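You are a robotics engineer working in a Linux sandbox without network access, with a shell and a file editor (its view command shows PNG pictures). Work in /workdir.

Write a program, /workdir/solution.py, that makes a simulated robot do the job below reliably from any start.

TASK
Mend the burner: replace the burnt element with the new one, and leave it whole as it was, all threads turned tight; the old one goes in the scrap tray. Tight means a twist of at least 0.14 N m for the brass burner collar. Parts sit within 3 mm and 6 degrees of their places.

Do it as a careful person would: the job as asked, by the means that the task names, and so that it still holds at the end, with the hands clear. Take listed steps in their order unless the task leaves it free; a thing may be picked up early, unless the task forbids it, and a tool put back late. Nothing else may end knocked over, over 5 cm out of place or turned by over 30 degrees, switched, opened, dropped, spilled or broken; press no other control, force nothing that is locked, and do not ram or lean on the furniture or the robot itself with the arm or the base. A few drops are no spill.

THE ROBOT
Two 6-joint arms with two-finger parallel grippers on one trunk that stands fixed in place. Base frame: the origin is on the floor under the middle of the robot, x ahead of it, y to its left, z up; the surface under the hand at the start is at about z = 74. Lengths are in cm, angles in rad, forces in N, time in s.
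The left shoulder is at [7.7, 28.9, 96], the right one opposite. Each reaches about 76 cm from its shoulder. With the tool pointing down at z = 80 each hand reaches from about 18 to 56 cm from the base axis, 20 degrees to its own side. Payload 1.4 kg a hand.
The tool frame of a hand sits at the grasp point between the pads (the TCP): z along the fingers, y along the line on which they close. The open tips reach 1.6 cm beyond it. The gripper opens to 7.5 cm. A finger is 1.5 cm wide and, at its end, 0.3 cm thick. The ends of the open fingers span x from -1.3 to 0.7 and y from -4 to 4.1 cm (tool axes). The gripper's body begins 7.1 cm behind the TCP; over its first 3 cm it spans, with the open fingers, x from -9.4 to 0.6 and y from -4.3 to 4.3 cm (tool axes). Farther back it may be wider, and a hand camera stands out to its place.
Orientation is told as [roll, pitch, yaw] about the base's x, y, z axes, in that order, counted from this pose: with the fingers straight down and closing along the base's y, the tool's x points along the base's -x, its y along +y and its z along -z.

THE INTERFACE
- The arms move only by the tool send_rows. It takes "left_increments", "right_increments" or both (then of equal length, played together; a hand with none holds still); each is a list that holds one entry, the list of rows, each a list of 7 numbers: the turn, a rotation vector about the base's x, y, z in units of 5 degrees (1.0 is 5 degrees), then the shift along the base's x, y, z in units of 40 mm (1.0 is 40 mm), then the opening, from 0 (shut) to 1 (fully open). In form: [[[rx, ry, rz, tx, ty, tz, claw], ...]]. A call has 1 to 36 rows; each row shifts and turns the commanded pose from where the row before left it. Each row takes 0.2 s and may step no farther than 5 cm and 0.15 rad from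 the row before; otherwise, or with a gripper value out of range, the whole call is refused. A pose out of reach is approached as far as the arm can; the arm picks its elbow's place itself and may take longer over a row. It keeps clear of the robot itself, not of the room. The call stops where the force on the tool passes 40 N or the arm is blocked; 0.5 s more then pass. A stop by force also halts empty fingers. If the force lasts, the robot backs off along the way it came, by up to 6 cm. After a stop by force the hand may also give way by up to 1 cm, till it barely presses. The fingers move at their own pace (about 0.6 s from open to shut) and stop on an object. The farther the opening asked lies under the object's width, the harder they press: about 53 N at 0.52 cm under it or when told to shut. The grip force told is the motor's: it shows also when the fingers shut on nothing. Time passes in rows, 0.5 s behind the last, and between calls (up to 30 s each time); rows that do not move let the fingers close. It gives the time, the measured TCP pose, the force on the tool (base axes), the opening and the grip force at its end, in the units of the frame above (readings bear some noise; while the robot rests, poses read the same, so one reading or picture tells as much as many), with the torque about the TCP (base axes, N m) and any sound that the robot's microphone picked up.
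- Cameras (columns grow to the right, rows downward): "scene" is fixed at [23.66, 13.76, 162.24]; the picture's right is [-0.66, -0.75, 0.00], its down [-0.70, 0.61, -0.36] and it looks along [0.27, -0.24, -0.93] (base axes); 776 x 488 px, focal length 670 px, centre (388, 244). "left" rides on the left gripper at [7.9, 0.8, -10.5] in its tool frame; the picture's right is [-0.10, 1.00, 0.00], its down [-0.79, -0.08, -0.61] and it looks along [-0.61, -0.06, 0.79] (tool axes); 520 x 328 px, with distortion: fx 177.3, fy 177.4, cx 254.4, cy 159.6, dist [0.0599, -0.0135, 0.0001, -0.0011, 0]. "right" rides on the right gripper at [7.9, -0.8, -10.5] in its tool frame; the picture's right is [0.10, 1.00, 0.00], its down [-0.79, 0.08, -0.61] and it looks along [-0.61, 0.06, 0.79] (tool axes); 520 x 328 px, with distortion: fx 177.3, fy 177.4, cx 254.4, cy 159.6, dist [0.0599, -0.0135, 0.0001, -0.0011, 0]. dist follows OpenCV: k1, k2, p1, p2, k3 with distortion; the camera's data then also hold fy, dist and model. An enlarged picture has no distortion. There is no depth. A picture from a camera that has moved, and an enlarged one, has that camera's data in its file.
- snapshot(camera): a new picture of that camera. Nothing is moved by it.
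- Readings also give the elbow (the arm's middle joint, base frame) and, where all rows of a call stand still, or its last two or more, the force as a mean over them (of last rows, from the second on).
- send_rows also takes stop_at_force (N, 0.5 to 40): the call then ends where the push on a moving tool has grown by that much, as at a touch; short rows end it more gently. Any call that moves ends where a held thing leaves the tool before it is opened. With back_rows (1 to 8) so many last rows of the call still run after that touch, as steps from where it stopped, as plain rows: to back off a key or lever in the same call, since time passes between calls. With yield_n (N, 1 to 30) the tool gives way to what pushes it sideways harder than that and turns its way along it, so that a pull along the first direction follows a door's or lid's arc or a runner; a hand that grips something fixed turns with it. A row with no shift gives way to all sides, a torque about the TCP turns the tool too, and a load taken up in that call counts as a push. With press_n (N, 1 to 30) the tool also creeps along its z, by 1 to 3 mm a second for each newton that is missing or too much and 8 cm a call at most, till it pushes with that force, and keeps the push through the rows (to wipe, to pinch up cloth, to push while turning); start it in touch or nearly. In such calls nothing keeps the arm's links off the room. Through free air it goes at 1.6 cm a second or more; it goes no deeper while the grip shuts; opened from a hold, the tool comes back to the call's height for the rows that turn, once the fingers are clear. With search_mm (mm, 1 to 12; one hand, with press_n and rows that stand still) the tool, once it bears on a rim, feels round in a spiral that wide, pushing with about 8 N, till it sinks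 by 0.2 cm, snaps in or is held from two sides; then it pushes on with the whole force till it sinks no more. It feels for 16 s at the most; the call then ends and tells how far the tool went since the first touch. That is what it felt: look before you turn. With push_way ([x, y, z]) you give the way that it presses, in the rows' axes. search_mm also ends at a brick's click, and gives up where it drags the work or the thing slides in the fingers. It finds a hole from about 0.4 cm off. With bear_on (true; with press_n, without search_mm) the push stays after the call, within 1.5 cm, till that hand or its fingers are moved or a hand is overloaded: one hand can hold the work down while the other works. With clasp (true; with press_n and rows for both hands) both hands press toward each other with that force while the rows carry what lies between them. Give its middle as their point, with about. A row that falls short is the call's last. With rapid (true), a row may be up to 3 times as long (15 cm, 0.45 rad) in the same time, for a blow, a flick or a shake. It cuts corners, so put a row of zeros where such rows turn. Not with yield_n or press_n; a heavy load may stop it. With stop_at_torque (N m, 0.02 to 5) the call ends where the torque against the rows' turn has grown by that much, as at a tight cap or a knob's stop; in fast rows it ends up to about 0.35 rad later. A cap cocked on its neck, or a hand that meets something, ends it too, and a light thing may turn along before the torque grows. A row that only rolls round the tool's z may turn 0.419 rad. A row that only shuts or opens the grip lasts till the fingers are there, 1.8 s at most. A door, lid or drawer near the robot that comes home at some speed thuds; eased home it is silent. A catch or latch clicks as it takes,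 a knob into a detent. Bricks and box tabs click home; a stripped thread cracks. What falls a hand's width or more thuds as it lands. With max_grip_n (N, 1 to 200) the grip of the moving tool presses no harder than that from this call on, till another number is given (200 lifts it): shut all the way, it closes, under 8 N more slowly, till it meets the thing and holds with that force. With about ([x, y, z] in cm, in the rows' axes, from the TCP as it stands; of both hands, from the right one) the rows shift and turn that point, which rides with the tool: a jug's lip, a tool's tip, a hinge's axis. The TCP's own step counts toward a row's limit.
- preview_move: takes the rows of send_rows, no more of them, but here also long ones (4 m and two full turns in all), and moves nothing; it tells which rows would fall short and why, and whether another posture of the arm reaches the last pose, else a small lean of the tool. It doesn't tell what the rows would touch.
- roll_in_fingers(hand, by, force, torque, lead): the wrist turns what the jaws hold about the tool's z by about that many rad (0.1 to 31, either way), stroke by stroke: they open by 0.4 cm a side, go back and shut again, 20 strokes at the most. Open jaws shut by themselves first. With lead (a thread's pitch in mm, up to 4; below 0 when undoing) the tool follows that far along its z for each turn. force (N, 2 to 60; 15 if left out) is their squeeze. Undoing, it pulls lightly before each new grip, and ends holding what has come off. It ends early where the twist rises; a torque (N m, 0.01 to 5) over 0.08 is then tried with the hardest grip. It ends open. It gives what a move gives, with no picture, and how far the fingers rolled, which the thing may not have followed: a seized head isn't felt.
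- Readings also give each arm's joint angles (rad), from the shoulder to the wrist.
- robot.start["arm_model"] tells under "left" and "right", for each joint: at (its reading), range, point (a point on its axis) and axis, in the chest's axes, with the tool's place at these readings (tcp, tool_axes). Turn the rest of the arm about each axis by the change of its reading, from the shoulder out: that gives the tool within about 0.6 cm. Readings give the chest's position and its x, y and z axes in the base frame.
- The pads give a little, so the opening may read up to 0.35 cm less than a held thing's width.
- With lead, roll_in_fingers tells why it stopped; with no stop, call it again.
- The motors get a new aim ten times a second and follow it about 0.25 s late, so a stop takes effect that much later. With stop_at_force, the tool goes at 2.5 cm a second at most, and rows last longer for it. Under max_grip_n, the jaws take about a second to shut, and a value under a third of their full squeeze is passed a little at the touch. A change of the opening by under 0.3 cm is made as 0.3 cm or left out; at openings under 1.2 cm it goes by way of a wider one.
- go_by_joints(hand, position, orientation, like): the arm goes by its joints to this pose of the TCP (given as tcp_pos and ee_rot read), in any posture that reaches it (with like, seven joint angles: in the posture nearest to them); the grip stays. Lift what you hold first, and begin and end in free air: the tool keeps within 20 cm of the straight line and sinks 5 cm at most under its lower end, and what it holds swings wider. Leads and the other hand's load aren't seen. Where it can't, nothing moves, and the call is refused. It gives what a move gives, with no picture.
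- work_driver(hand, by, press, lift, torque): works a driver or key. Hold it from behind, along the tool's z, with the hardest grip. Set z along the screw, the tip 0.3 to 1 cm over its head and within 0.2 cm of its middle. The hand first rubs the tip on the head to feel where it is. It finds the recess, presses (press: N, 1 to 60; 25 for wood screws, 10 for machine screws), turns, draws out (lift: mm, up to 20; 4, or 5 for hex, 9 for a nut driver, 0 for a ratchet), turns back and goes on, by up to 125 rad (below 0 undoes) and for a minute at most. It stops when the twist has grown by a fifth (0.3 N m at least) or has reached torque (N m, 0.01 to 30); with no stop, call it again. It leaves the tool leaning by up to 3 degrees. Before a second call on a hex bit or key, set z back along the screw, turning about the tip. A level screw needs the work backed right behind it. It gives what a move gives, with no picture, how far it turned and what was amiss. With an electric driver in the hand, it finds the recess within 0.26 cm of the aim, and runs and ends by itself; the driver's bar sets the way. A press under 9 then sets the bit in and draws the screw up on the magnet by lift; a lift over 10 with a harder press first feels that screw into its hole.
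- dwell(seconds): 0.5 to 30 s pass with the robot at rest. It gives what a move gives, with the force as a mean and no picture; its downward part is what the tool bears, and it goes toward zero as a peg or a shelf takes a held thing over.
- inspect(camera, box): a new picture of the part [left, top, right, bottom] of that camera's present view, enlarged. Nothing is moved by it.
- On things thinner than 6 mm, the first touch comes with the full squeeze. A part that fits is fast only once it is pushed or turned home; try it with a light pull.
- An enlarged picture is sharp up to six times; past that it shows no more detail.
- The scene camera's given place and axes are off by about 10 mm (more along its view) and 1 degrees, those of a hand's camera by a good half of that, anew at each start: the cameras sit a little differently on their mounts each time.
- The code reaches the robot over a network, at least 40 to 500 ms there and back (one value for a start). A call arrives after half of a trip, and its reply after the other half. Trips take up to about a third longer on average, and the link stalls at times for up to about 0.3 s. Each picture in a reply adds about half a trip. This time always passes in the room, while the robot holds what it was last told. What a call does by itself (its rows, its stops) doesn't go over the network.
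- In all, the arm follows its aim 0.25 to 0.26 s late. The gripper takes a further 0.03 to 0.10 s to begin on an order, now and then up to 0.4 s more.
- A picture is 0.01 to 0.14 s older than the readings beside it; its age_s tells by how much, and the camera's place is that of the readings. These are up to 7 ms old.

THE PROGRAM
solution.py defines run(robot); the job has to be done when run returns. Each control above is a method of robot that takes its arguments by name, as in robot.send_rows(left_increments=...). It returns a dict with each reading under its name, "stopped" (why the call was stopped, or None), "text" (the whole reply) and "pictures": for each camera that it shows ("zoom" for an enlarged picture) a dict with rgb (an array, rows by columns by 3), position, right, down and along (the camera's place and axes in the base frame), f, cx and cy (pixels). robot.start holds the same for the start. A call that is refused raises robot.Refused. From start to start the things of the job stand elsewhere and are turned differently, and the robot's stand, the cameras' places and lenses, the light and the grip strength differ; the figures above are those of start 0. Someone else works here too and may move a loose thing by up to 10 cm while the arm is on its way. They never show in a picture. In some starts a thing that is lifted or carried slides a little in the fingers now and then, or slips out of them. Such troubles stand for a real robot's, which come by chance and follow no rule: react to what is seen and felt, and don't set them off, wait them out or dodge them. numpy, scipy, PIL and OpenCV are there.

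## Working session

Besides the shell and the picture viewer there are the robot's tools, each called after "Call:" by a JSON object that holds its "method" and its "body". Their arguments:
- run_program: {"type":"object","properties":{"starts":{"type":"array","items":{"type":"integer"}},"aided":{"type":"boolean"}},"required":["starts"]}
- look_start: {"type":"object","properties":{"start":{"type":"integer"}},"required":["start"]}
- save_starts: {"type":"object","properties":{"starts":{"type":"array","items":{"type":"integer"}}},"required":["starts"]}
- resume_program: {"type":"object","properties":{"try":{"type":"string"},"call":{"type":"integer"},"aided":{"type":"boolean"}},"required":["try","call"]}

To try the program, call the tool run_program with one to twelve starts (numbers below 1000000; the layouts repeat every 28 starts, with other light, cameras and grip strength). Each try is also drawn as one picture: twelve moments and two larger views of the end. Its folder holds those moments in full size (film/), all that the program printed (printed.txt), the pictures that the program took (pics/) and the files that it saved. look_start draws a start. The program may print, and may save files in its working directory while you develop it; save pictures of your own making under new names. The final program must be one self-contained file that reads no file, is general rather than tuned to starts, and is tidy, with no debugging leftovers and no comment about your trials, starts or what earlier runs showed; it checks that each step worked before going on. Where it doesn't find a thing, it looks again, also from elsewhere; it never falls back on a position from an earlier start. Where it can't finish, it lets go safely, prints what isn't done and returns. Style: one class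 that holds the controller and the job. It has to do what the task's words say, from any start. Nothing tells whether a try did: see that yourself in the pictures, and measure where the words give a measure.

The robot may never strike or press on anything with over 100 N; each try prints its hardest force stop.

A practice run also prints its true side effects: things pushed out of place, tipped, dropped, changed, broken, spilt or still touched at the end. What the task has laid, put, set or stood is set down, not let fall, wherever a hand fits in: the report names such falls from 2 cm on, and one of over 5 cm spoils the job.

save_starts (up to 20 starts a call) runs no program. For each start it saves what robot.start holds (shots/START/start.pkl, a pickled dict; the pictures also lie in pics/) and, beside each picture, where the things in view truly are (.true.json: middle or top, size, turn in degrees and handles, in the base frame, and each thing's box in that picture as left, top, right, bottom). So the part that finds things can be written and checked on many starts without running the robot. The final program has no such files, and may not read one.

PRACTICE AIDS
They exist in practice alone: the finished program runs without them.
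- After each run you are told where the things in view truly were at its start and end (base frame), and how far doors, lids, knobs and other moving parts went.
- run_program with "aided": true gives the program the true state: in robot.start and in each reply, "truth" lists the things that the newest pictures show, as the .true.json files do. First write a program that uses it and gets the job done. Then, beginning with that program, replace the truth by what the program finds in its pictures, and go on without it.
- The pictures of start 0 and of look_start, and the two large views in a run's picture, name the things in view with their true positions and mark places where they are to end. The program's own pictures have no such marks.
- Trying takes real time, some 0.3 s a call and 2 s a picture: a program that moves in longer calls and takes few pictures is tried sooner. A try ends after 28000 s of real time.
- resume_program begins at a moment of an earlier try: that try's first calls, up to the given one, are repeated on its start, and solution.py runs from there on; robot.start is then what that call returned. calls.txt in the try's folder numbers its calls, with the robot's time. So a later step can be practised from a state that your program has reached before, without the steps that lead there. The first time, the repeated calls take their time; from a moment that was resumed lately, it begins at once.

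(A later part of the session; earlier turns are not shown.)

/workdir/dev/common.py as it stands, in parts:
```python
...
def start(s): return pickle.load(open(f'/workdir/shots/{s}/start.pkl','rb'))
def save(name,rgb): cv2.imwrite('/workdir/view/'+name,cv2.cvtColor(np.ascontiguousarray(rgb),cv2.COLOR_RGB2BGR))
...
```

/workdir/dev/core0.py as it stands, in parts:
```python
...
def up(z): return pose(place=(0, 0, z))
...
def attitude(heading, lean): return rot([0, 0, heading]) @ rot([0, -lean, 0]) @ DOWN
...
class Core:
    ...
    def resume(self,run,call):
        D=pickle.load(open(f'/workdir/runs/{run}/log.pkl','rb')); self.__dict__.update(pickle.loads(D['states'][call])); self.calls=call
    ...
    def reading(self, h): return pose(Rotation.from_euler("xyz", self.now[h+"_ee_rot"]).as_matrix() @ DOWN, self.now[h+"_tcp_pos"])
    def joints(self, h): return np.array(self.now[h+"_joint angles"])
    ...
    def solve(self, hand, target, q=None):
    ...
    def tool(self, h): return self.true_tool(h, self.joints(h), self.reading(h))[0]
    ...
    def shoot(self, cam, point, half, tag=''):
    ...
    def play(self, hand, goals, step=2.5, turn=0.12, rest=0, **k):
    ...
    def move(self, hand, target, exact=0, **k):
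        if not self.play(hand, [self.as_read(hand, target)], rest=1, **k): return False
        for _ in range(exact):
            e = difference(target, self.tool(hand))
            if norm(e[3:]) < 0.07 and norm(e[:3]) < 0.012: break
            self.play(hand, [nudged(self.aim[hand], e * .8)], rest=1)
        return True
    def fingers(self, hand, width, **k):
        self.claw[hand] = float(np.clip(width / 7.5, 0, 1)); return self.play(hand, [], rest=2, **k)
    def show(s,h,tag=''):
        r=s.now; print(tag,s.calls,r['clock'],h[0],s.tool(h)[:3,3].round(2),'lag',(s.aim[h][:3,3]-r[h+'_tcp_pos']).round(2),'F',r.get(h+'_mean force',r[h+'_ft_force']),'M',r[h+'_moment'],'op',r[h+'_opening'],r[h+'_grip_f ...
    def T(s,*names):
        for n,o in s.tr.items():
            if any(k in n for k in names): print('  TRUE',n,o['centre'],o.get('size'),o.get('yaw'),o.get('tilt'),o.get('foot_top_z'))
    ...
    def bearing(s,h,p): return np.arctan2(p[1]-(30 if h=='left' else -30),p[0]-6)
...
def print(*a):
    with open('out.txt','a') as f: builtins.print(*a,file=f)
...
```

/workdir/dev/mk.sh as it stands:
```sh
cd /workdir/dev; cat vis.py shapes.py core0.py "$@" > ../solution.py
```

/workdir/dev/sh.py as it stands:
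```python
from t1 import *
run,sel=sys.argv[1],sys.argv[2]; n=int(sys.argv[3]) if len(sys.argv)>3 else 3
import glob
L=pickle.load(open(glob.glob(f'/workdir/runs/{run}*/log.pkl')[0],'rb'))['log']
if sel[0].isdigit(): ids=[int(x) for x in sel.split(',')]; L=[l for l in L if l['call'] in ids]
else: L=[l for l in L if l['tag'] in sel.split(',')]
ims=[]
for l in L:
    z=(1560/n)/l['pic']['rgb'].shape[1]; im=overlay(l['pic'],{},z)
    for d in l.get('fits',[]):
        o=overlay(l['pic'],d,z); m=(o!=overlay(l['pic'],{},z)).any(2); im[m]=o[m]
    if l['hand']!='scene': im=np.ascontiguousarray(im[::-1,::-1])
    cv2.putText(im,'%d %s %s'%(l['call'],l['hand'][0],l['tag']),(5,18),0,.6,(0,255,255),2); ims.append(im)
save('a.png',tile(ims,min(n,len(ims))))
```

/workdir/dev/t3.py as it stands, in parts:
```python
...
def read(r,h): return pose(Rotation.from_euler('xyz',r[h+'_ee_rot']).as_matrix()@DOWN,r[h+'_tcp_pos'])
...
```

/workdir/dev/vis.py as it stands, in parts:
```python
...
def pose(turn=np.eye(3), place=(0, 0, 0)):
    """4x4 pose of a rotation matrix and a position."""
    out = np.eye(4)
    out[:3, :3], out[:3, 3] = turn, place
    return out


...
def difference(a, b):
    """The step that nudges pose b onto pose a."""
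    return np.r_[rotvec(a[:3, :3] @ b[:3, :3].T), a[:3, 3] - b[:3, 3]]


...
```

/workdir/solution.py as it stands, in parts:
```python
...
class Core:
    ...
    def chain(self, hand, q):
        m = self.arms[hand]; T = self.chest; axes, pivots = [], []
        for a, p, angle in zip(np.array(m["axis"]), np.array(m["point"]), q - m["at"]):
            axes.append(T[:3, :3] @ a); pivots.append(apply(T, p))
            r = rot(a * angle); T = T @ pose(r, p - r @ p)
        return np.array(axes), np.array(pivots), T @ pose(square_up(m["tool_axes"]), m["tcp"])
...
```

View /workdir/start0/pics/000_scene.png

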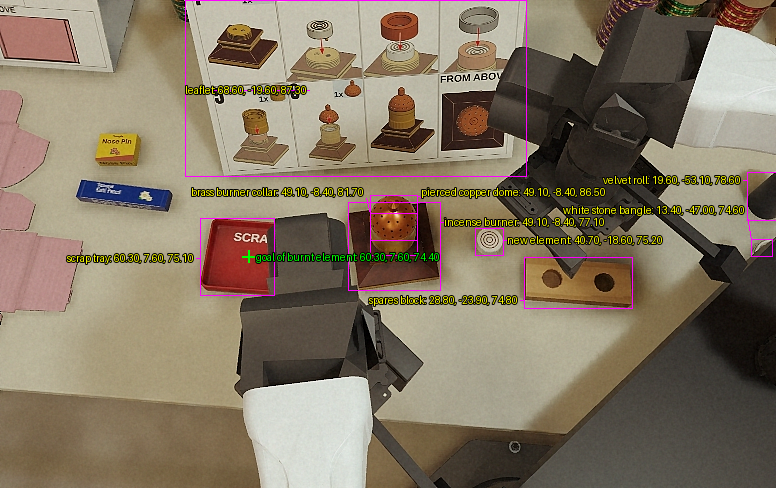

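```bash
cd /workdir/dev; cat t1.py; cat t4.py; python sh.py 011 s_dish,g,collar,dish,s_old,s_ring 6; nproc; free -g
```

```text
from common import *
import vis,shapes,time,sys
from vis import *
vis.SHAPES=shapes.SHAPES; vis.FINGERS=shapes.FINGERS
def overlay(pic,d,z=2):
    im=cv2.resize(pic['rgb'],None,fx=z,fy=z,interpolation=cv2.INTER_CUBIC)
    if 'pixels' in d:
      for p,n,s,r,c in zip(d['pixels'],d['normals'],d['seen'],d['res'],d['clear']):
        u=(p+n*(s-r)+.5)*z
        cv2.circle(im,(int(u[0]),int(u[1])),1,(0,255,0) if c>.2 and abs(r)<1 else (255,0,255),-1)
    return im
def campose(p):
    u,_,v=np.linalg.svd(camR(p)); return pose(u@v,p['position'])
up=lambda z: pose(place=(0,0,z))
WHOLE=[('base',up(0)),('collar',up(5.2)),('dome',up(9.6))]
def refine_dims(obs,fixed,damp=30.):
    """obs: list of (dbg,parts). linear BA on the profile corners"""
    idx={};n=0
    for name in vis.SHAPES: idx[name]=n; n+=2*len(vis.SHAPES[name])
    H=np.eye(n)*damp; g=np.zeros(n)
    for d,parts in obs:
        A=np.zeros((len(d['tags']),n))
        for i,(t,p,pl) in enumerate(zip(d['tags'],d['points'],d['pull'])):
            name,at=parts[int(t//100)]; F=d['frame']@at; x=apply(inv(F),p); k=int(t%100); s=t%100-k
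            rad=np.r_[x[:2]/(abs(x[:2]).max() if name in SQUARE else norm(x[:2])),0]
            for kk,w in((k,1-s),(k+1,s)):
                if w>1e-6: A[i,idx[name]+2*kk]+=w*pl@F[:3,:3]@rad; A[i,idx[name]+2*kk+1]+=w*pl@F[:3,2]
        w=d['weight'][:,None]; S=d['slope']; P=np.linalg.inv(S.T@(S*w)+np.eye(6)*1e-2)
        A2=A-S@(P@(S.T@(A*w))); H+=A2.T@(A2*w); g+=A2.T@(w[:,0]*d['res'])
    for name,k,j in fixed: H[idx[name]+2*k+j,idx[name]+2*k+j]+=1e9
    x=np.linalg.solve(H,g); sd=np.sqrt(np.diag(inv(H)))
    for name in vis.SHAPES:
        vis.SHAPES[name]=[(r+x[idx[name]+2*k],z+x[idx[name]+2*k+1],c) for k,(r,z,c) in enumerate(vis.SHAPES[name])]
    return {name:' '.join('(%.2f%s,%.2f%s)'%(r,'?'*int(sd[idx[name]+2*k]>.06),z,'?'*int(sd[idx[name]+2*k+1]>.06)) for k,(r,z,c) in enumerate(vis.SHAPES[name])) for name in vis.SHAPES}
if __name__=='__main__':
    data=[]
    for run in['005_start3','005_start6','006_start15']:
        D=pickle.load(open(f'../runs/{run}/log.pkl','rb')); o=D['tr']['incense burner']
        W=pose(rot([0,0,np.radians(o['yaw'])]),[*o['centre'][:2],74])
        for l in D['log']:
            if 'dist' in l['pic']: continue
            l['F']=inv(campose(l['pic']))@W; toned(l['pic']); l['run']=run; l['W']=W; l['model']=D['model']; data.append(l)
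    S=np.diag([.1]*3+[3]*3)**2
    for it in range(5):
        t=time.time()
        for l in data:
            l['d']={}; l['F'],l['info'],l['q']=fit(l['pic'],l['F'],part_edges(WHOLE),S,slack=[4,1,0,0,0][it],dbg=l['d'])
        print(np.round(np.percentile([l['q'] for l in data],[0,5,10,50,100]),2),(time.time()-t)/len(data))
        if 0<it<4: out=refine_dims([(l['d'],WHOLE) for l in data if l['q']>.5],[('base',1,1),('base',6,0)])
    for k,v in out.items(): print(k,v)
    save('a.png',tile([overlay(l['pic'],l['d'],1.5) for l in [data[3],data[40],data[-3],data[-1]]],2))
    pickle.dump([{k:v for k,v in l.items() if k not in('d','pic')}|{'C':campose(l['pic'])} for l in data],open('/tmp/fits.pkl','wb'))
from t1 import *
L=sum([pickle.load(open(f'../runs/{r}_start3/log.pkl','rb'))['log'] for r in('008','011','012')],[])
at=lambda x,z=0: pose(place=(x,0,z))
BASE=[('base',up(0)),('neck',up(0))]
G={'s_dish':('incense burner',BASE+[('ring',up(6.2)),('dish',up(7.6))]),'s_ring':('incense burner',BASE+[('old',up(5.2))]),'neck':('incense burner',BASE+[('socket',at(.9))]),
'collar':('brass burner collar',[('collar',up(0))]),'dish':('clay guard ring',[('ring',up(0)),('dish',up(1.4))]),'dome':('pierced copper dome',[('dome',up(0))]),'burner':('incense burner',WHOLE)}
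data=[]
for l in L:
    if l['tag'] not in G or l['hand']=='scene': continue
    n,l['parts']=G[l['tag']]; o=[o for o in l['truth'] if o['name']==n][0]
    l['F']=inv(l['C'])@pose(rot([0,0,np.radians(o['yaw'])]),[*o['centre'][:2],74]); l['F0']=l['F']; toned(l['pic']); data.append(l)
S=np.diag([.004]*3+[.1]*3)**2
for it in range(4):
    for l in data:
        l['d']={}; l['F'],l['info'],l['q']=fit(l['pic'],l['F0'],part_edges(l['parts'],spacing=.15),S,slack=.3,dbg=l['d'])
    if it<3: out=refine_dims([(l['d'],l['parts']) for l in data if l['q']>.4],[('base',1,1),('base',3,0),('ring',1,1),('ring',1,0),('collar',1,1)])
for k,v in out.items(): print(k,v)
for l in data[11:]: print(l['call'],l['tag'],'%.2f'%l['q'],(l['C'][:3,:3]@difference(l['F'],l['F0'])[3:]).round(2),end='; ')
save('a.png',tile([overlay(l['pic'],l['d'],1)[::-1,::-1] for l in data if l['call'] in(235,269,284,227,256,61)],3))
2
               total        used        free      shared  buff/cache   available
Mem:               3           0           3           0           0           3
Swap:              0           0           0
```

View /workdir/view/a.png

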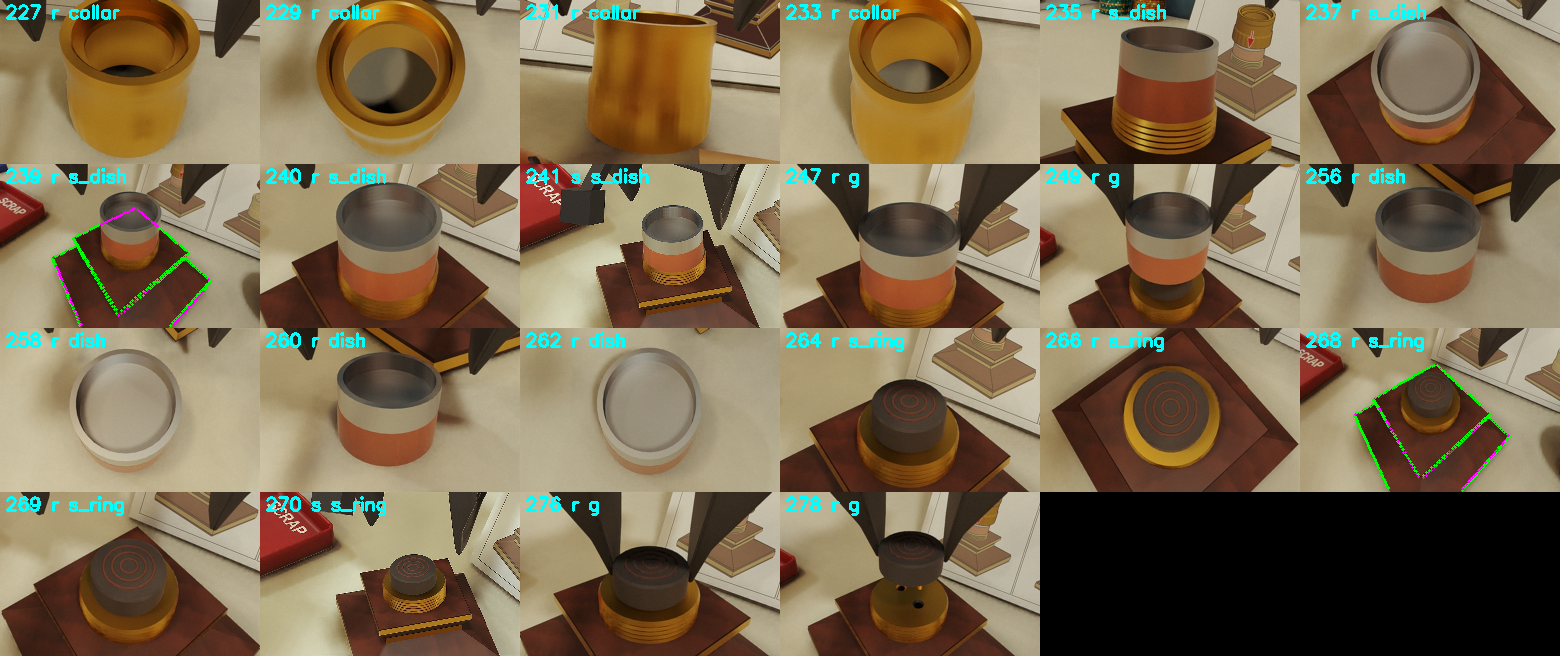

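```bash
cd /workdir/dev; cat > e9.py <<'EOF'
def Fz(b,h): return b.now.get(h+'_mean force',b.now[h+'_ft_force'])[2]
def lower(b,h,n=12,d=.3,f=1.5,names=()):
    for i in range(n):
        b.play(h,[up(-d)@b.aim[h]],rest=3); b.show(h,'down')
        if Fz(b,h)>f: break
def job(b):
    b.resume('011_start3',278)
    h='right'; c=b.place['burner'][:3,3].copy(); az=b.bearing(h,c); u=np.array([np.cos(az),np.sin(az),0])
    P=lambda a,z,lean=.25,back=0: pose(attitude(az+a,lean),c+[0,0,z]-back*u)
    b.move(h,P(0,14,.4))
    p=np.array([37.3,8,74]); a=b.bearing(h,p)
    b.move(h,pose(attitude(a,.5),p+[0,0,14]))
    b.move(h,pose(attitude(a,.5),p+[0,0,4.6]),exact=1); b.shoot(h,p,8,'tray')
    lower(b,h); b.shoot(h,p,4,'tray'); b.fingers(h,5); b.move(h,pose(attitude(a,.5),p+[0,0,14])); b.shoot(h,p,8,'tray'); b.T('burnt','tray')
    b.move(h,P(0,18,.4))
    p=np.array([31.1,-42.3,74]); a=b.bearing(h,p); v=np.array([np.cos(a),np.sin(a),0])
    b.fingers(h,7.5)
    b.move(h,pose(attitude(a,.5),p+[0,0,16])); b.shoot(h,p+[0,0,1.5],3,'new')
    b.move(h,pose(attitude(a,.5),p+[0,0,7])); b.shoot(h,p+[0,0,1.5],3,'new')
    b.move(h,pose(attitude(a,.75),p+[0,0,5])); b.shoot(h,p+[0,0,1.5],3,'new'); b.T('new'); b.show(h); print(b.joints(h))
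    p[:2]=b.tr['new element']['centre'][:2]
    b.move(h,pose(attitude(a,.75),p+[0,0,2.7]-.6*v),exact=2); b.shoot(h,p+[0,0,1.5],3,'new'); b.show(h); print(b.joints(h))
    b.fingers(h,0,max_grip_n=30); b.show(h,'grip'); b.shoot(h,p+[0,0,1.5],2.5,'new'); b.T('new')
    b.move(h,pose(attitude(a,.75),p+[0,0,14]-.6*v)); b.shoot(h,b.tool(h)[:3,3]+[0,0,-1.2]+.6*v,2.2,'new'); b.T('new','burner'); b.show(h)
EOF
sh mk.sh e9.py
```

```text
(no output)
```

Call:
{"method": "resume_program", "body": {"try": "011_start3", "call": 278, "aided": true}}

```text
start 3: the program ran to its end; ended at 555 s after 30 calls; force stops 0; side effects: ib element is still touched; picture: runs/013_start3/film.png
truly, at the start (base frame, cm): incense burner middle [41.1, -12.4, 77.1], turned -110.0 degrees; new element middle [31.1, -42.3, 75.2], turned -106.0 degrees; pierced copper dome middle [41.1, -12.4, 86.5], turned -110.0 degrees; brass burner collar middle [41.1, -12.4, 81.7], turned -110.0 degrees; scrap tray top [37.3, 8.0, 74.4], turned -90.0 degrees; scrap tray middle [37.3, 8.0, 75.1], turned -90.0 degrees; spares block middle [37.3, -36.5, 74.8], turned -90.0 degrees; leaflet middle [60.7, -27.6, 87.3], turned -88.0 degrees; kohl pencil box middle [45.3, 27.5, 74.8], turned -93.0 degrees; pink mailer right inner wall middle [33.1, 35.1, 74.1], turned to 0.0 degrees (shut 90.0, open 0.0); pink mailer right wall top middle [33.1, 38.5, 74.1], turned to 0.0 degrees (shut 90.0, open 0.0); nose pin box middle [52.5, 30.0, 74.9], turned -86.0 degrees
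truly, at the end (base frame, cm): incense burner middle [41.1, -12.4, 77.1], turned -110.0 degrees; new element middle [31.5, -41.1, 86.0], turned -106.0 degrees; clay guard ring middle [28.9, -16.0, 74.9], turned -105.0 degrees; steel incense dish middle [28.9, -16.0, 76.2], turned -105.0 degrees; pierced copper dome middle [35.0, -25.1, 76.9], turned -127.0 degrees; brass burner collar middle [45.2, -27.2, 76.5], turned 180.0 degrees; burnt element middle [36.8, 7.9, 75.5], turned -88.0 degrees; scrap tray top [37.3, 8.0, 74.4], turned -90.0 degrees; spares block middle [37.3, -36.5, 74.8], turned -90.0 degrees; gold stone bangle middle [34.0, -63.7, 74.8], turned 90.0 degrees; red stone bangle middle [25.3, -63.7, 74.6], turned 90.0 degrees; white stone bangle middle [42.7, -63.7, 74.6], turned 90.0 degrees; pink mailer right inner wall middle [33.1, 35.1, 74.1], turned to 0.0 degrees (shut 90.0, open 0.0); scrap tray middle [37.3, 8.0, 75.1], turned -90.0 degrees; kohl pencil box middle [45.3, 27.5, 74.8], turned -93.0 degrees; pink mailer right wall top middle [33.1, 38.5, 74.1], turned to 0.0 degrees (shut 90.0, open 0.0)
truly, parts that move: pink mailer right inner wall turns from 90 (shut) to 0 (open) degrees: 0 at the start, 0 to 0 on the way, 0 at the end; pink mailer right wall top turns from 90 (shut) to 0 (open) degrees: 0 at the start, 0 to 0 on the way, 0 at the end; pink mailer right outer wall turns from 90 (shut) to 0 (open) degrees: -0 at the start, -0 to -0 on the way, -0 at the end; pink mailer right front ear turns from 90 (shut) to 0 (open) degrees: -0 at the start, -0 to -0 on the way, -0 at the end; pink mailer right back ear turns from 90 (shut) to 0 (open) degrees: 0 at the start, 0 to 0 on the way, 0 at the end
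```

```bash
cd /workdir/dev; cat ../runs/013_start3/out.txt; python sh.py 013 tray,new 3; tail -3 ../runs/013_start3/calls.txt
```

```text
down 284 516.7 r [37.18  7.79 77.89] lag [-0.43 -0.47  0.58] F [0.18, 0.49, 0.03] M [-0.02, 0.06, -0.02] op 3.51 15.4  
down 285 518.5 r [37.27  7.9  77.9 ] lag [-0.52 -0.58  0.27] F [1.08, 1.28, 0.03] M [0.01, 0.02, 0.03] op 3.51 15.4  
down 286 520.2 r [37.26  7.88 77.73] lag [-0.51 -0.57  0.15] F [1.18, 0.76, 0.39] M [-0.02, 0.04, 0.01] op 3.51 14.5  
down 287 522.0 r [37.34  7.96 77.71] lag [-0.59 -0.65 -0.13] F [-0.46, -1.04, 0.97] M [0.0, 0.05, -0.04] op 3.51 15.1  
down 288 523.8 r [37.39  8.06 77.69] lag [-0.64 -0.75 -0.41] F [-1.2, -1.31, 2.11] M [0.0, 0.03, -0.01] op 3.51 15.2  
  TRUE scrap tray [37.3, 8.0, 75.1] [12.0, 10.0, 2.2] -90.0 0 [74.0, 76.2]
  TRUE burnt element [36.8, 7.9, 75.5] [3.6, 3.6, 2.4] -88.0 30 [73.5, 77.4]
  TRUE new element [31.1, -42.3, 75.2] [3.6, 3.6, 2.4] -106.0 0 [74.0, 76.4]
 300 542.8 r [ 31.88 -41.76  78.68] lag [-0.75 -0.57  0.28] F [2.1, -1.0, -0.8] M [-0.03, -0.04, 0.03] op 7.51 0.0  
[-0.412  0.141  0.     2.686 -0.274  1.614  0.061]
 304 547.4 r [ 30.84 -41.58  76.41] lag [-1.08 -1.25  0.56] F [0.8, -0.1, 1.2] M [0.04, 0.0, -0.03] op 7.51 0.1  ["right hand out of reach, approached as far as the arm can: row 1 (row 1: the arm would meet the robot's body; short by 0.5 cm and 0.052 rad)"]
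[-0.422  0.253  0.     2.815 -0.59   1.614  0.051]
grip 305 551.2 r [ 30.7  -41.65  76.29] lag [-0.93 -1.18  0.68] F [0.04, 0.36, -0.29] M [-0.03, 0.01, -0.01] op 3.48 27.0  
  TRUE new element [31.3, -42.0, 75.2] [3.6, 3.6, 2.4] -105.0 0 [74.0, 76.4]
  TRUE incense burner [41.1, -12.4, 77.1] [11.0, 11.0, 6.2] -110.0 0 [74.0, 80.2]
  TRUE new element [31.5, -41.1, 86.0] [3.6, 3.6, 2.4] -106.0 10 [84.5, 87.6]
  TRUE brass burner collar [45.2, -27.2, 76.5] [5.9, 5.9, 5.1] 180.0 0 [74.0, 79.1]
 308 554.2 r [ 31.25 -40.77  87.1 ] lag [-0.67 -1.29  0.85] F [-1.8, 1.0, -0.4] M [0.02, -0.03, 0.04] op 3.48 26.5  
306 551.7 s inspect
307 554.2 s send_rows
308 554.6 s inspect
```

View /workdir/view/a.png

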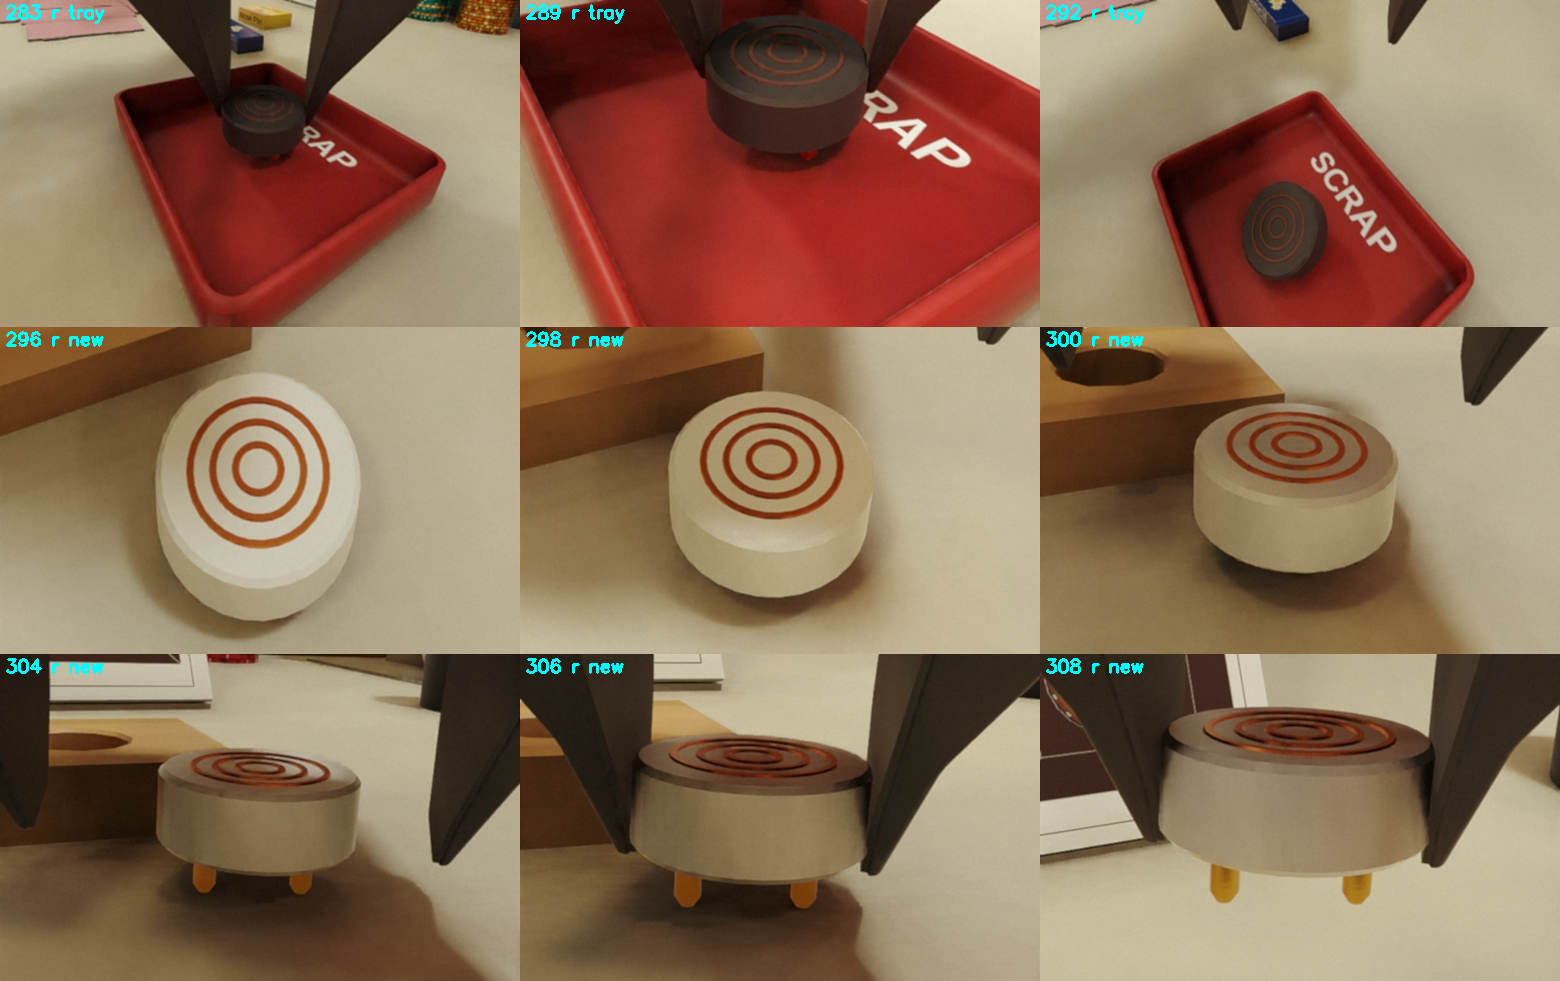

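```bash
cd /workdir/dev; python -c "
from common import *
s=start(3); m=s['arm_model']['right']
for k,v in m.items(): print(k,v)
print(s['arm_model']['left']['range'])
"; grep -v sight ../runs/008_start3/out.txt | cut -c1-110 | grep lag | head -5
cat > e10.py <<'EOF'
def job(b):
    b.resume('013_start3',308)
    h='right'; b.aim[h]=b.reading(h)
    for p,l in(([31,-42,76],.9),([40,-30,90],.3),([75,-30,80],.3)):
        d=difference(pose(attitude(b.bearing(h,p),l),p),b.reading(h))
        r=b.robot.preview_move(right_increments=[[[*map(float,np.degrees(d[:3])/5),*map(float,d[3:]/4),0.]]])
        print({k:v for k,v in r.items() if k!='pictures'})
    import time; t=time.time()
    for az in(-.6,.0,.7):
      for dist in(22,26,30,34):
        row=[]
        for dh in(-1.2,-.6,0,.6,1.2):
          s=''
          for l in(-.6,-.3,0,.3,.5,.65,.8):
            p=[6+dist*np.cos(az),-30+dist*np.sin(az),77]; G=pose(attitude(az+dh,l),p)
            q,ok=b.solve(h,G,np.array([az,.3,0,2,.5,1.57,0]))
            if not ok: s+='.'; continue
            M=up(12)@G; rows=[]
            for d in(difference(M,b.reading(h)),difference(G,M)): rows.append([*map(float,np.degrees(d[:3])/5),*map(float,d[3:]/4),0.])
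            tx=b.robot.preview_move(right_increments=[rows])['text']
            s+='B' if 'body' in tx else 'x' if 'short by' in tx else 'o'
            b.log.append(dict(q=q,G=G,tx=tx))
          row.append(s)
        print(az,dist,*row)
    print(time.time()-t,len(b.log))
EOF
sh mk.sh e10.py
```

```text
at [0.44576, 0.111, 0.0, 1.66086, 1.37096, 1.56835, 0.44663]
range [[-2.58309, 3.01942], [-1.53589, 2.05949], [0.0, 0.0], [0.03491, 3.05433], [-1.53589, 1.53589], [0.03491, 3.10669], [-2.05949, 2.05949]]
point [[6.0, -30.0, -4.09], [7.8, -29.14, 0.0], [7.8, -29.14, 0.0], [10.44, -27.87, 26.24], [33.18, -17.01, 27.22], [36.74, -15.31, 19.82], [33.17, -17.01, 16.29]]
axis [[0.0, 0.0, 1.0], [-0.4312, 0.9023, 0.0], [0.0, 0.0, 0.0], [-0.4312, 0.9023, 0.0], [-0.4312, 0.9023, 0.0], [-0.9023, -0.4312, 0.0013], [-0.0022, 0.0016, -1.0]]
slides [False, False, False, False, False, False, False]
tcp [28.74, -16.98, 3.2]
tool_axes [[-1.0, 0.0008, 0.0022], [0.0008, 1.0, 0.0016], [-0.0022, 0.0016, -1.0]]
[[-2.58309, 3.01942], [-1.53589, 2.05949], [0.0, 0.0], [0.03491, 3.05433], [-1.53589, 1.53589], [0.03491, 3.10669], [-2.05949, 2.05949]]grep: ../runs/008_start3/out.txt: No such file or directory
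```

Call:
{"method": "resume_program", "body": {"try": "013_start3", "call": 308, "aided": true}}

```text
start 3: the program ran to its end; ended at 761 s after 417 calls; force stops 0; side effects: ib element is still touched; picture: runs/014_start3/film.png
truly, at the start (base frame, cm): incense burner middle [41.1, -12.4, 77.1], turned -110.0 degrees; new element middle [31.1, -42.3, 75.2], turned -106.0 degrees; pierced copper dome middle [41.1, -12.4, 86.5], turned -110.0 degrees; brass burner collar middle [41.1, -12.4, 81.7], turned -110.0 degrees; scrap tray top [37.3, 8.0, 74.4], turned -90.0 degrees; scrap tray middle [37.3, 8.0, 75.1], turned -90.0 degrees; spares block middle [37.3, -36.5, 74.8], turned -90.0 degrees; leaflet middle [60.7, -27.6, 87.3], turned -88.0 degrees; kohl pencil box middle [45.3, 27.5, 74.8], turned -93.0 degrees; pink mailer right inner wall middle [33.1, 35.1, 74.1], turned to 0.0 degrees (shut 90.0, open 0.0); pink mailer right wall top middle [33.1, 38.5, 74.1], turned to 0.0 degrees (shut 90.0, open 0.0); nose pin box middle [52.5, 30.0, 74.9], turned -86.0 degrees
truly, at the end (base frame, cm): incense burner middle [41.1, -12.4, 77.1], turned -110.0 degrees; new element middle [31.5, -41.1, 86.0], turned -106.0 degrees; clay guard ring middle [28.9, -16.0, 74.9], turned -105.0 degrees; steel incense dish middle [28.9, -16.0, 76.2], turned -105.0 degrees; pierced copper dome middle [35.0, -25.1, 76.9], turned -127.0 degrees; brass burner collar middle [45.2, -27.2, 76.5], turned 180.0 degrees; burnt element middle [36.8, 7.9, 75.5], turned -88.0 degrees; scrap tray top [37.3, 8.0, 74.4], turned -90.0 degrees; spares block middle [37.3, -36.5, 74.8], turned -90.0 degrees; gold stone bangle middle [34.0, -63.7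, 74.8], turned 90.0 degrees; red stone bangle middle [25.3, -63.7, 74.6], turned 90.0 degrees; white stone bangle middle [42.7, -63.7, 74.6], turned 90.0 degrees; pink mailer right inner wall middle [33.1, 35.1, 74.1], turned to 0.0 degrees (shut 90.0, open 0.0); scrap tray middle [37.3, 8.0, 75.1], turned -90.0 degrees; kohl pencil box middle [45.3, 27.5, 74.8], turned -93.0 degrees; pink mailer right wall top middle [33.1, 38.5, 74.1], turned to 0.0 degrees (shut 90.0, open 0.0)
truly, parts that move: pink mailer right inner wall turns from 90 (shut) to 0 (open) degrees: 0 at the start, 0 to 0 on the way, 0 at the end; pink mailer right wall top turns from 90 (shut) to 0 (open) degrees: 0 at the start, 0 to 0 on the way, 0 at the end; pink mailer right outer wall turns from 90 (shut) to 0 (open) degrees: -0 at the start, -0 to -0 on the way, -0 at the end; pink mailer right front ear turns from 90 (shut) to 0 (open) degrees: -0 at the start, -0 to -0 on the way, -0 at the end; pink mailer right back ear turns from 90 (shut) to 0 (open) degrees: 0 at the start, 0 to 0 on the way, 0 at the end
```

```bash
cd /workdir/dev; cat ../runs/014_start3/out.txt | cut -c1-900
```

```text
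{'stopped': None, 'text': "right hand would fall short: row 1 (row 1: the arm would meet the robot's body; short by 3.4 cm and 0.122 rad; another posture of the arm reaches the last pose)", 'right hand would fall short': "row 1 (row 1: the arm would meet the robot's body; short by 3.4 cm and 0.122 rad; another posture of the arm reaches the last pose)", 'truth': [{'name': 'incense burner', 'centre': [41.1, -12.4, 77.1], 'size': [11.0, 11.0, 6.2], 'yaw': -110.0, 'tilt': 0, 'foot_top_z': [74.0, 80.2]}, {'name': 'new element', 'centre': [31.5, -41.1, 86.0], 'size': [3.6, 3.6, 2.4], 'yaw': -106.0, 'tilt': 10, 'foot_top_z': [84.5, 87.6]}, {'name': 'clay guard ring', 'centre': [28.9, -16.0, 74.9], 'size': [4.7, 4.6, 1.7], 'yaw': -105.0, 'tilt': 0, 'foot_top_z': [74.0, 75.7]}, {'name': 'steel incense dish', 'centre': [28.9, -16.0, 76.2], 'size': [4.7, 4.6, 1.5], 'yaw': -105.0, 'tilt': 0, 'foot_
{'stopped': None, 'text': 'every row is in reach', 'every row is in reach': '', 'truth': [{'name': 'incense burner', 'centre': [41.1, -12.4, 77.1], 'size': [11.0, 11.0, 6.2], 'yaw': -110.0, 'tilt': 0, 'foot_top_z': [74.0, 80.2]}, {'name': 'new element', 'centre': [31.5, -41.1, 86.0], 'size': [3.6, 3.6, 2.4], 'yaw': -106.0, 'tilt': 10, 'foot_top_z': [84.5, 87.6]}, {'name': 'clay guard ring', 'centre': [28.9, -16.0, 74.9], 'size': [4.7, 4.6, 1.7], 'yaw': -105.0, 'tilt': 0, 'foot_top_z': [74.0, 75.7]}, {'name': 'steel incense dish', 'centre': [28.9, -16.0, 76.2], 'size': [4.7, 4.6, 1.5], 'yaw': -105.0, 'tilt': 0, 'foot_top_z': [75.4, 76.9]}, {'name': 'pierced copper dome', 'centre': [35.0, -25.1, 76.9], 'size': [5.8, 5.8, 5.8], 'yaw': -127.0, 'tilt': 0, 'foot_top_z': [74.0, 79.8]}, {'name': 'brass burner collar', 'centre': [45.2, -27.2, 76.5], 'size': [5.9, 5.9, 5.1], 'yaw': 180.0, 'tilt':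 
{'stopped': None, 'text': "right hand would fall short: row 1 (row 1: the arm can't take that pose from this posture; short by 13.2 cm and 0.157 rad; no clear posture reaches the last pose from here)", 'right hand would fall short': "row 1 (row 1: the arm can't take that pose from this posture; short by 13.2 cm and 0.157 rad; no clear posture reaches the last pose from here)", 'truth': [{'name': 'incense burner', 'centre': [41.1, -12.4, 77.1], 'size': [11.0, 11.0, 6.2], 'yaw': -110.0, 'tilt': 0, 'foot_top_z': [74.0, 80.2]}, {'name': 'new element', 'centre': [31.5, -41.1, 86.0], 'size': [3.6, 3.6, 2.4], 'yaw': -106.0, 'tilt': 10, 'foot_top_z': [84.5, 87.6]}, {'name': 'clay guard ring', 'centre': [28.9, -16.0, 74.9], 'size': [4.7, 4.6, 1.7], 'yaw': -105.0, 'tilt': 0, 'foot_top_z': [74.0, 75.7]}, {'name': 'steel incense dish', 'centre': [28.9, -16.0, 76.2], 'size': [4.7, 4.6, 1.5], 'yaw': -
-0.6 22 ooooooo ooooooo oooBBB. oooBBBB ooooooo
-0.6 26 ooooooo ooooooo oooBBBB ooooooo ooooooo
-0.6 30 ooooooo xoooooo xoooooo xoooooo ooooooo
-0.6 34 ooooooo xoooooo .oooooo xoooooo ooooooo
0.0 22 ooooooo ooooBBB oooBBB. ooooBBB ooooooo
0.0 26 ooooooo ooooooo xoooooB ooooooo ooooooo
0.0 30 ooooooo xoooooo xoooooo xoooooo ooooooo
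0.0 34 ooooooo xoooooo .oooooo xoooooo ooooooo
0.7 22 oooBBBB oooBBBB oooBBB. ooooooo BBBoooo
0.7 26 oooBBBB oooBBBB xooBBBB ooooooo ooooooo
0.7 30 ooooBBB xooBBBB xoooooo xoooooo ooooooo
0.7 34 ooooooo xoooooo .oooooo xoooooo ooooooo
233.0901083946228 414
```

```bash
cd /workdir/dev; cat > t5.py <<'EOF'
from common import *
exec(open('../solution.py').read()); del print
class R: start=start(3)
b=Core(R)
L=pickle.load(open('../runs/014_start3/log.pkl','rb'))['log']
im=np.full((800,1400,3),255,np.uint8)
for l in L:
    w=b.chain('right',l['q'])[1][4]; c=(255,0,0) if 'body' in l['tx'] else (0,0,255) if 'short by' in l['tx'] else (0,160,0)
    if c==(0,0,255): print(l['q'].round(2),l['tx'][28:130])
    cv2.circle(im,(int(w[0]*15),int(-w[1]*12)),3,c,-1); cv2.circle(im,(700+int(w[0]*15),int((110-w[2])*20)),3,c,-1)
for x in range(0,45,5): cv2.line(im,(x*15,0),(x*15,800),(200,200,200)); cv2.line(im,(700+x*15,0),(700+x*15,800),(200,200,200))
for y in range(0,65,5): cv2.line(im,(0,y*12),(700,y*12),(200,200,200))
save('a.png',im[:,:1100])
EOF
python t5.py
```

```text
[-0.78  1.05  0.    1.39  1.27  1.34  0.35]  row 1 (row 1: joint 4 at its end (1 is at the shoulder); short by 0.4 cm and 0.052 rad; another postu
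[-0.6   1.12  0.    1.25  1.38  1.57 -0.  ]  row 1, 2 (row 1: joint 4 at its end (1 is at the shoulder); short by 0.7 cm and 0.122 rad; another po
[-0.42  1.04  0.    1.39  1.27  1.8  -0.35]  row 1 (row 1: joint 4 at its end (1 is at the shoulder); short by 0.4 cm and 0.052 rad; another postu
[-0.76  1.2   0.    1.07  1.43  1.33  0.37]  row 1, 2 (row 1: joint 4 at its end (1 is at the shoulder); short by 1.3 cm and 0.157 rad; another po
[-0.44  1.2   0.    1.07  1.43  1.81 -0.37]  row 1, 2 (row 1: joint 4 at its end (1 is at the shoulder); short by 1.3 cm and 0.157 rad; another po
[-0.    0.98  0.    1.53  1.23  1.57 -0.  ]  row 1 (row 1: joint 4 at its end (1 is at the shoulder); short by 0.3 cm and 0.035 rad; another postu
[-0.18  1.04  0.    1.39  1.27  1.34  0.35]  row 1 (row 1: joint 4 at its end (1 is at the shoulder); short by 0.6 cm and 0.052 rad; another postu
[-0.    1.12  0.    1.25  1.38  1.57 -0.  ]  row 1, 2 (row 1: joint 4 at its end (1 is at the shoulder); short by 1.4 cm and 0.14 rad; another pos
[ 0.18  1.04  0.    1.39  1.26  1.8  -0.35]  row 1 (row 1: joint 4 at its end (1 is at the shoulder); short by 0.6 cm and 0.052 rad; another postu
[-0.16  1.2   0.    1.07  1.43  1.33  0.37]  row 1, 2 (row 1: joint 4 at its end (1 is at the shoulder); short by 2.0 cm and 0.14 rad; another pos
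[ 0.16  1.2   0.    1.07  1.43  1.81 -0.37]  row 1, 2 (row 1: joint 4 at its end (1 is at the shoulder); short by 1.9 cm and 0.192 rad; another po
[0.7  0.98 0.   1.53 1.23 1.57 0.  ]  row 1 (row 1: joint 4 at its end (1 is at the shoulder); short by 0.5 cm and 0.017 rad; another postu
[0.52 1.04 0.   1.39 1.26 1.34 0.35]  row 1 (row 1: joint 4 at its end (1 is at the shoulder); short by 1.2 cm and 0.052 rad; another postu
[0.7  1.12 0.   1.25 1.38 1.57 0.  ]  row 1, 2 (row 1: joint 4 at its end (1 is at the shoulder); short by 2.7 cm and 0.14 rad; another pos
[ 0.88  1.04  0.    1.39  1.26  1.8  -0.35]  row 1 (row 1: joint 4 at its end (1 is at the shoulder); short by 1.1 cm and 0.07 rad; another postur
[0.54 1.2  0.   1.07 1.43 1.33 0.37]  row 1, 2 (row 1: joint 4 at its end (1 is at the shoulder); short by 3.7 cm and 0.14 rad; another pos
[ 0.86  1.2   0.    1.07  1.43  1.81 -0.37]  row 1, 2 (row 1: joint 4 at its end (1 is at the shoulder); short by 3.3 cm and 0.192 rad; another po
```

View /workdir/view/a.png

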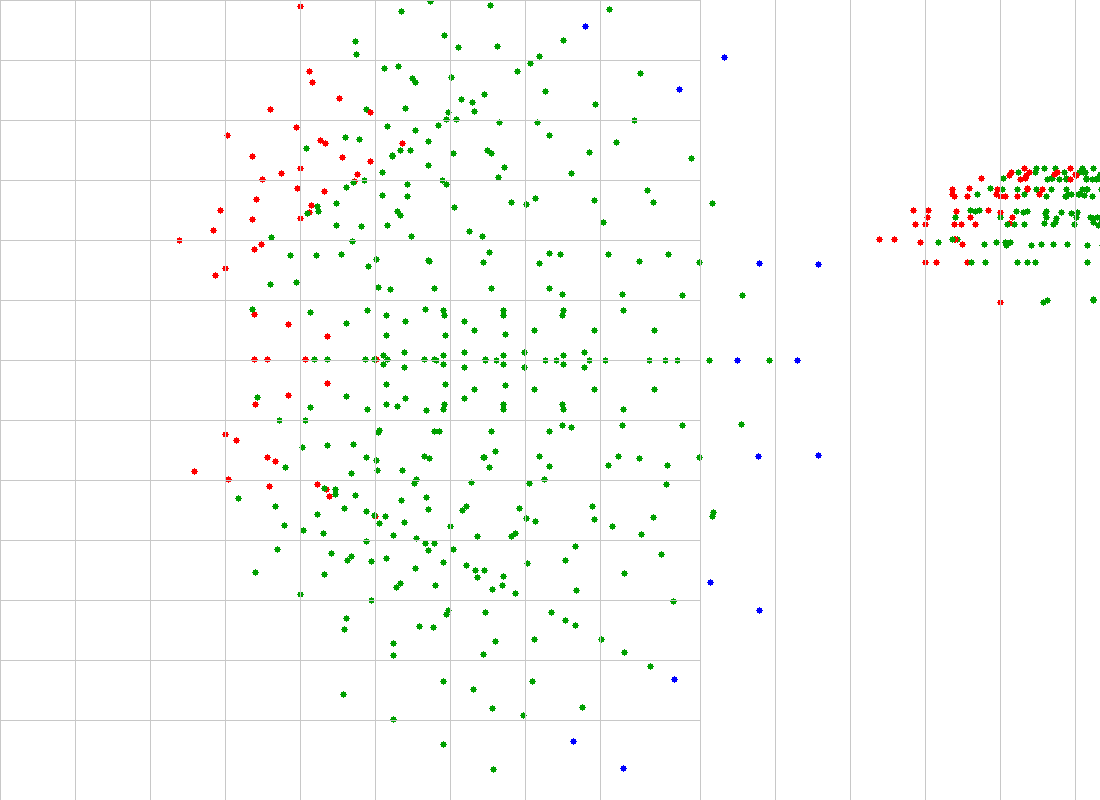

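```bash
cd /workdir/dev; sed -i "s/w=b.chain('right',l\['q'\])\[1\]\[4\]/w=apply(l['G'],[7.9,-.8,-10.5])/; /if c==/d" t5.py; python t5.py
```

```text
(no output)
```

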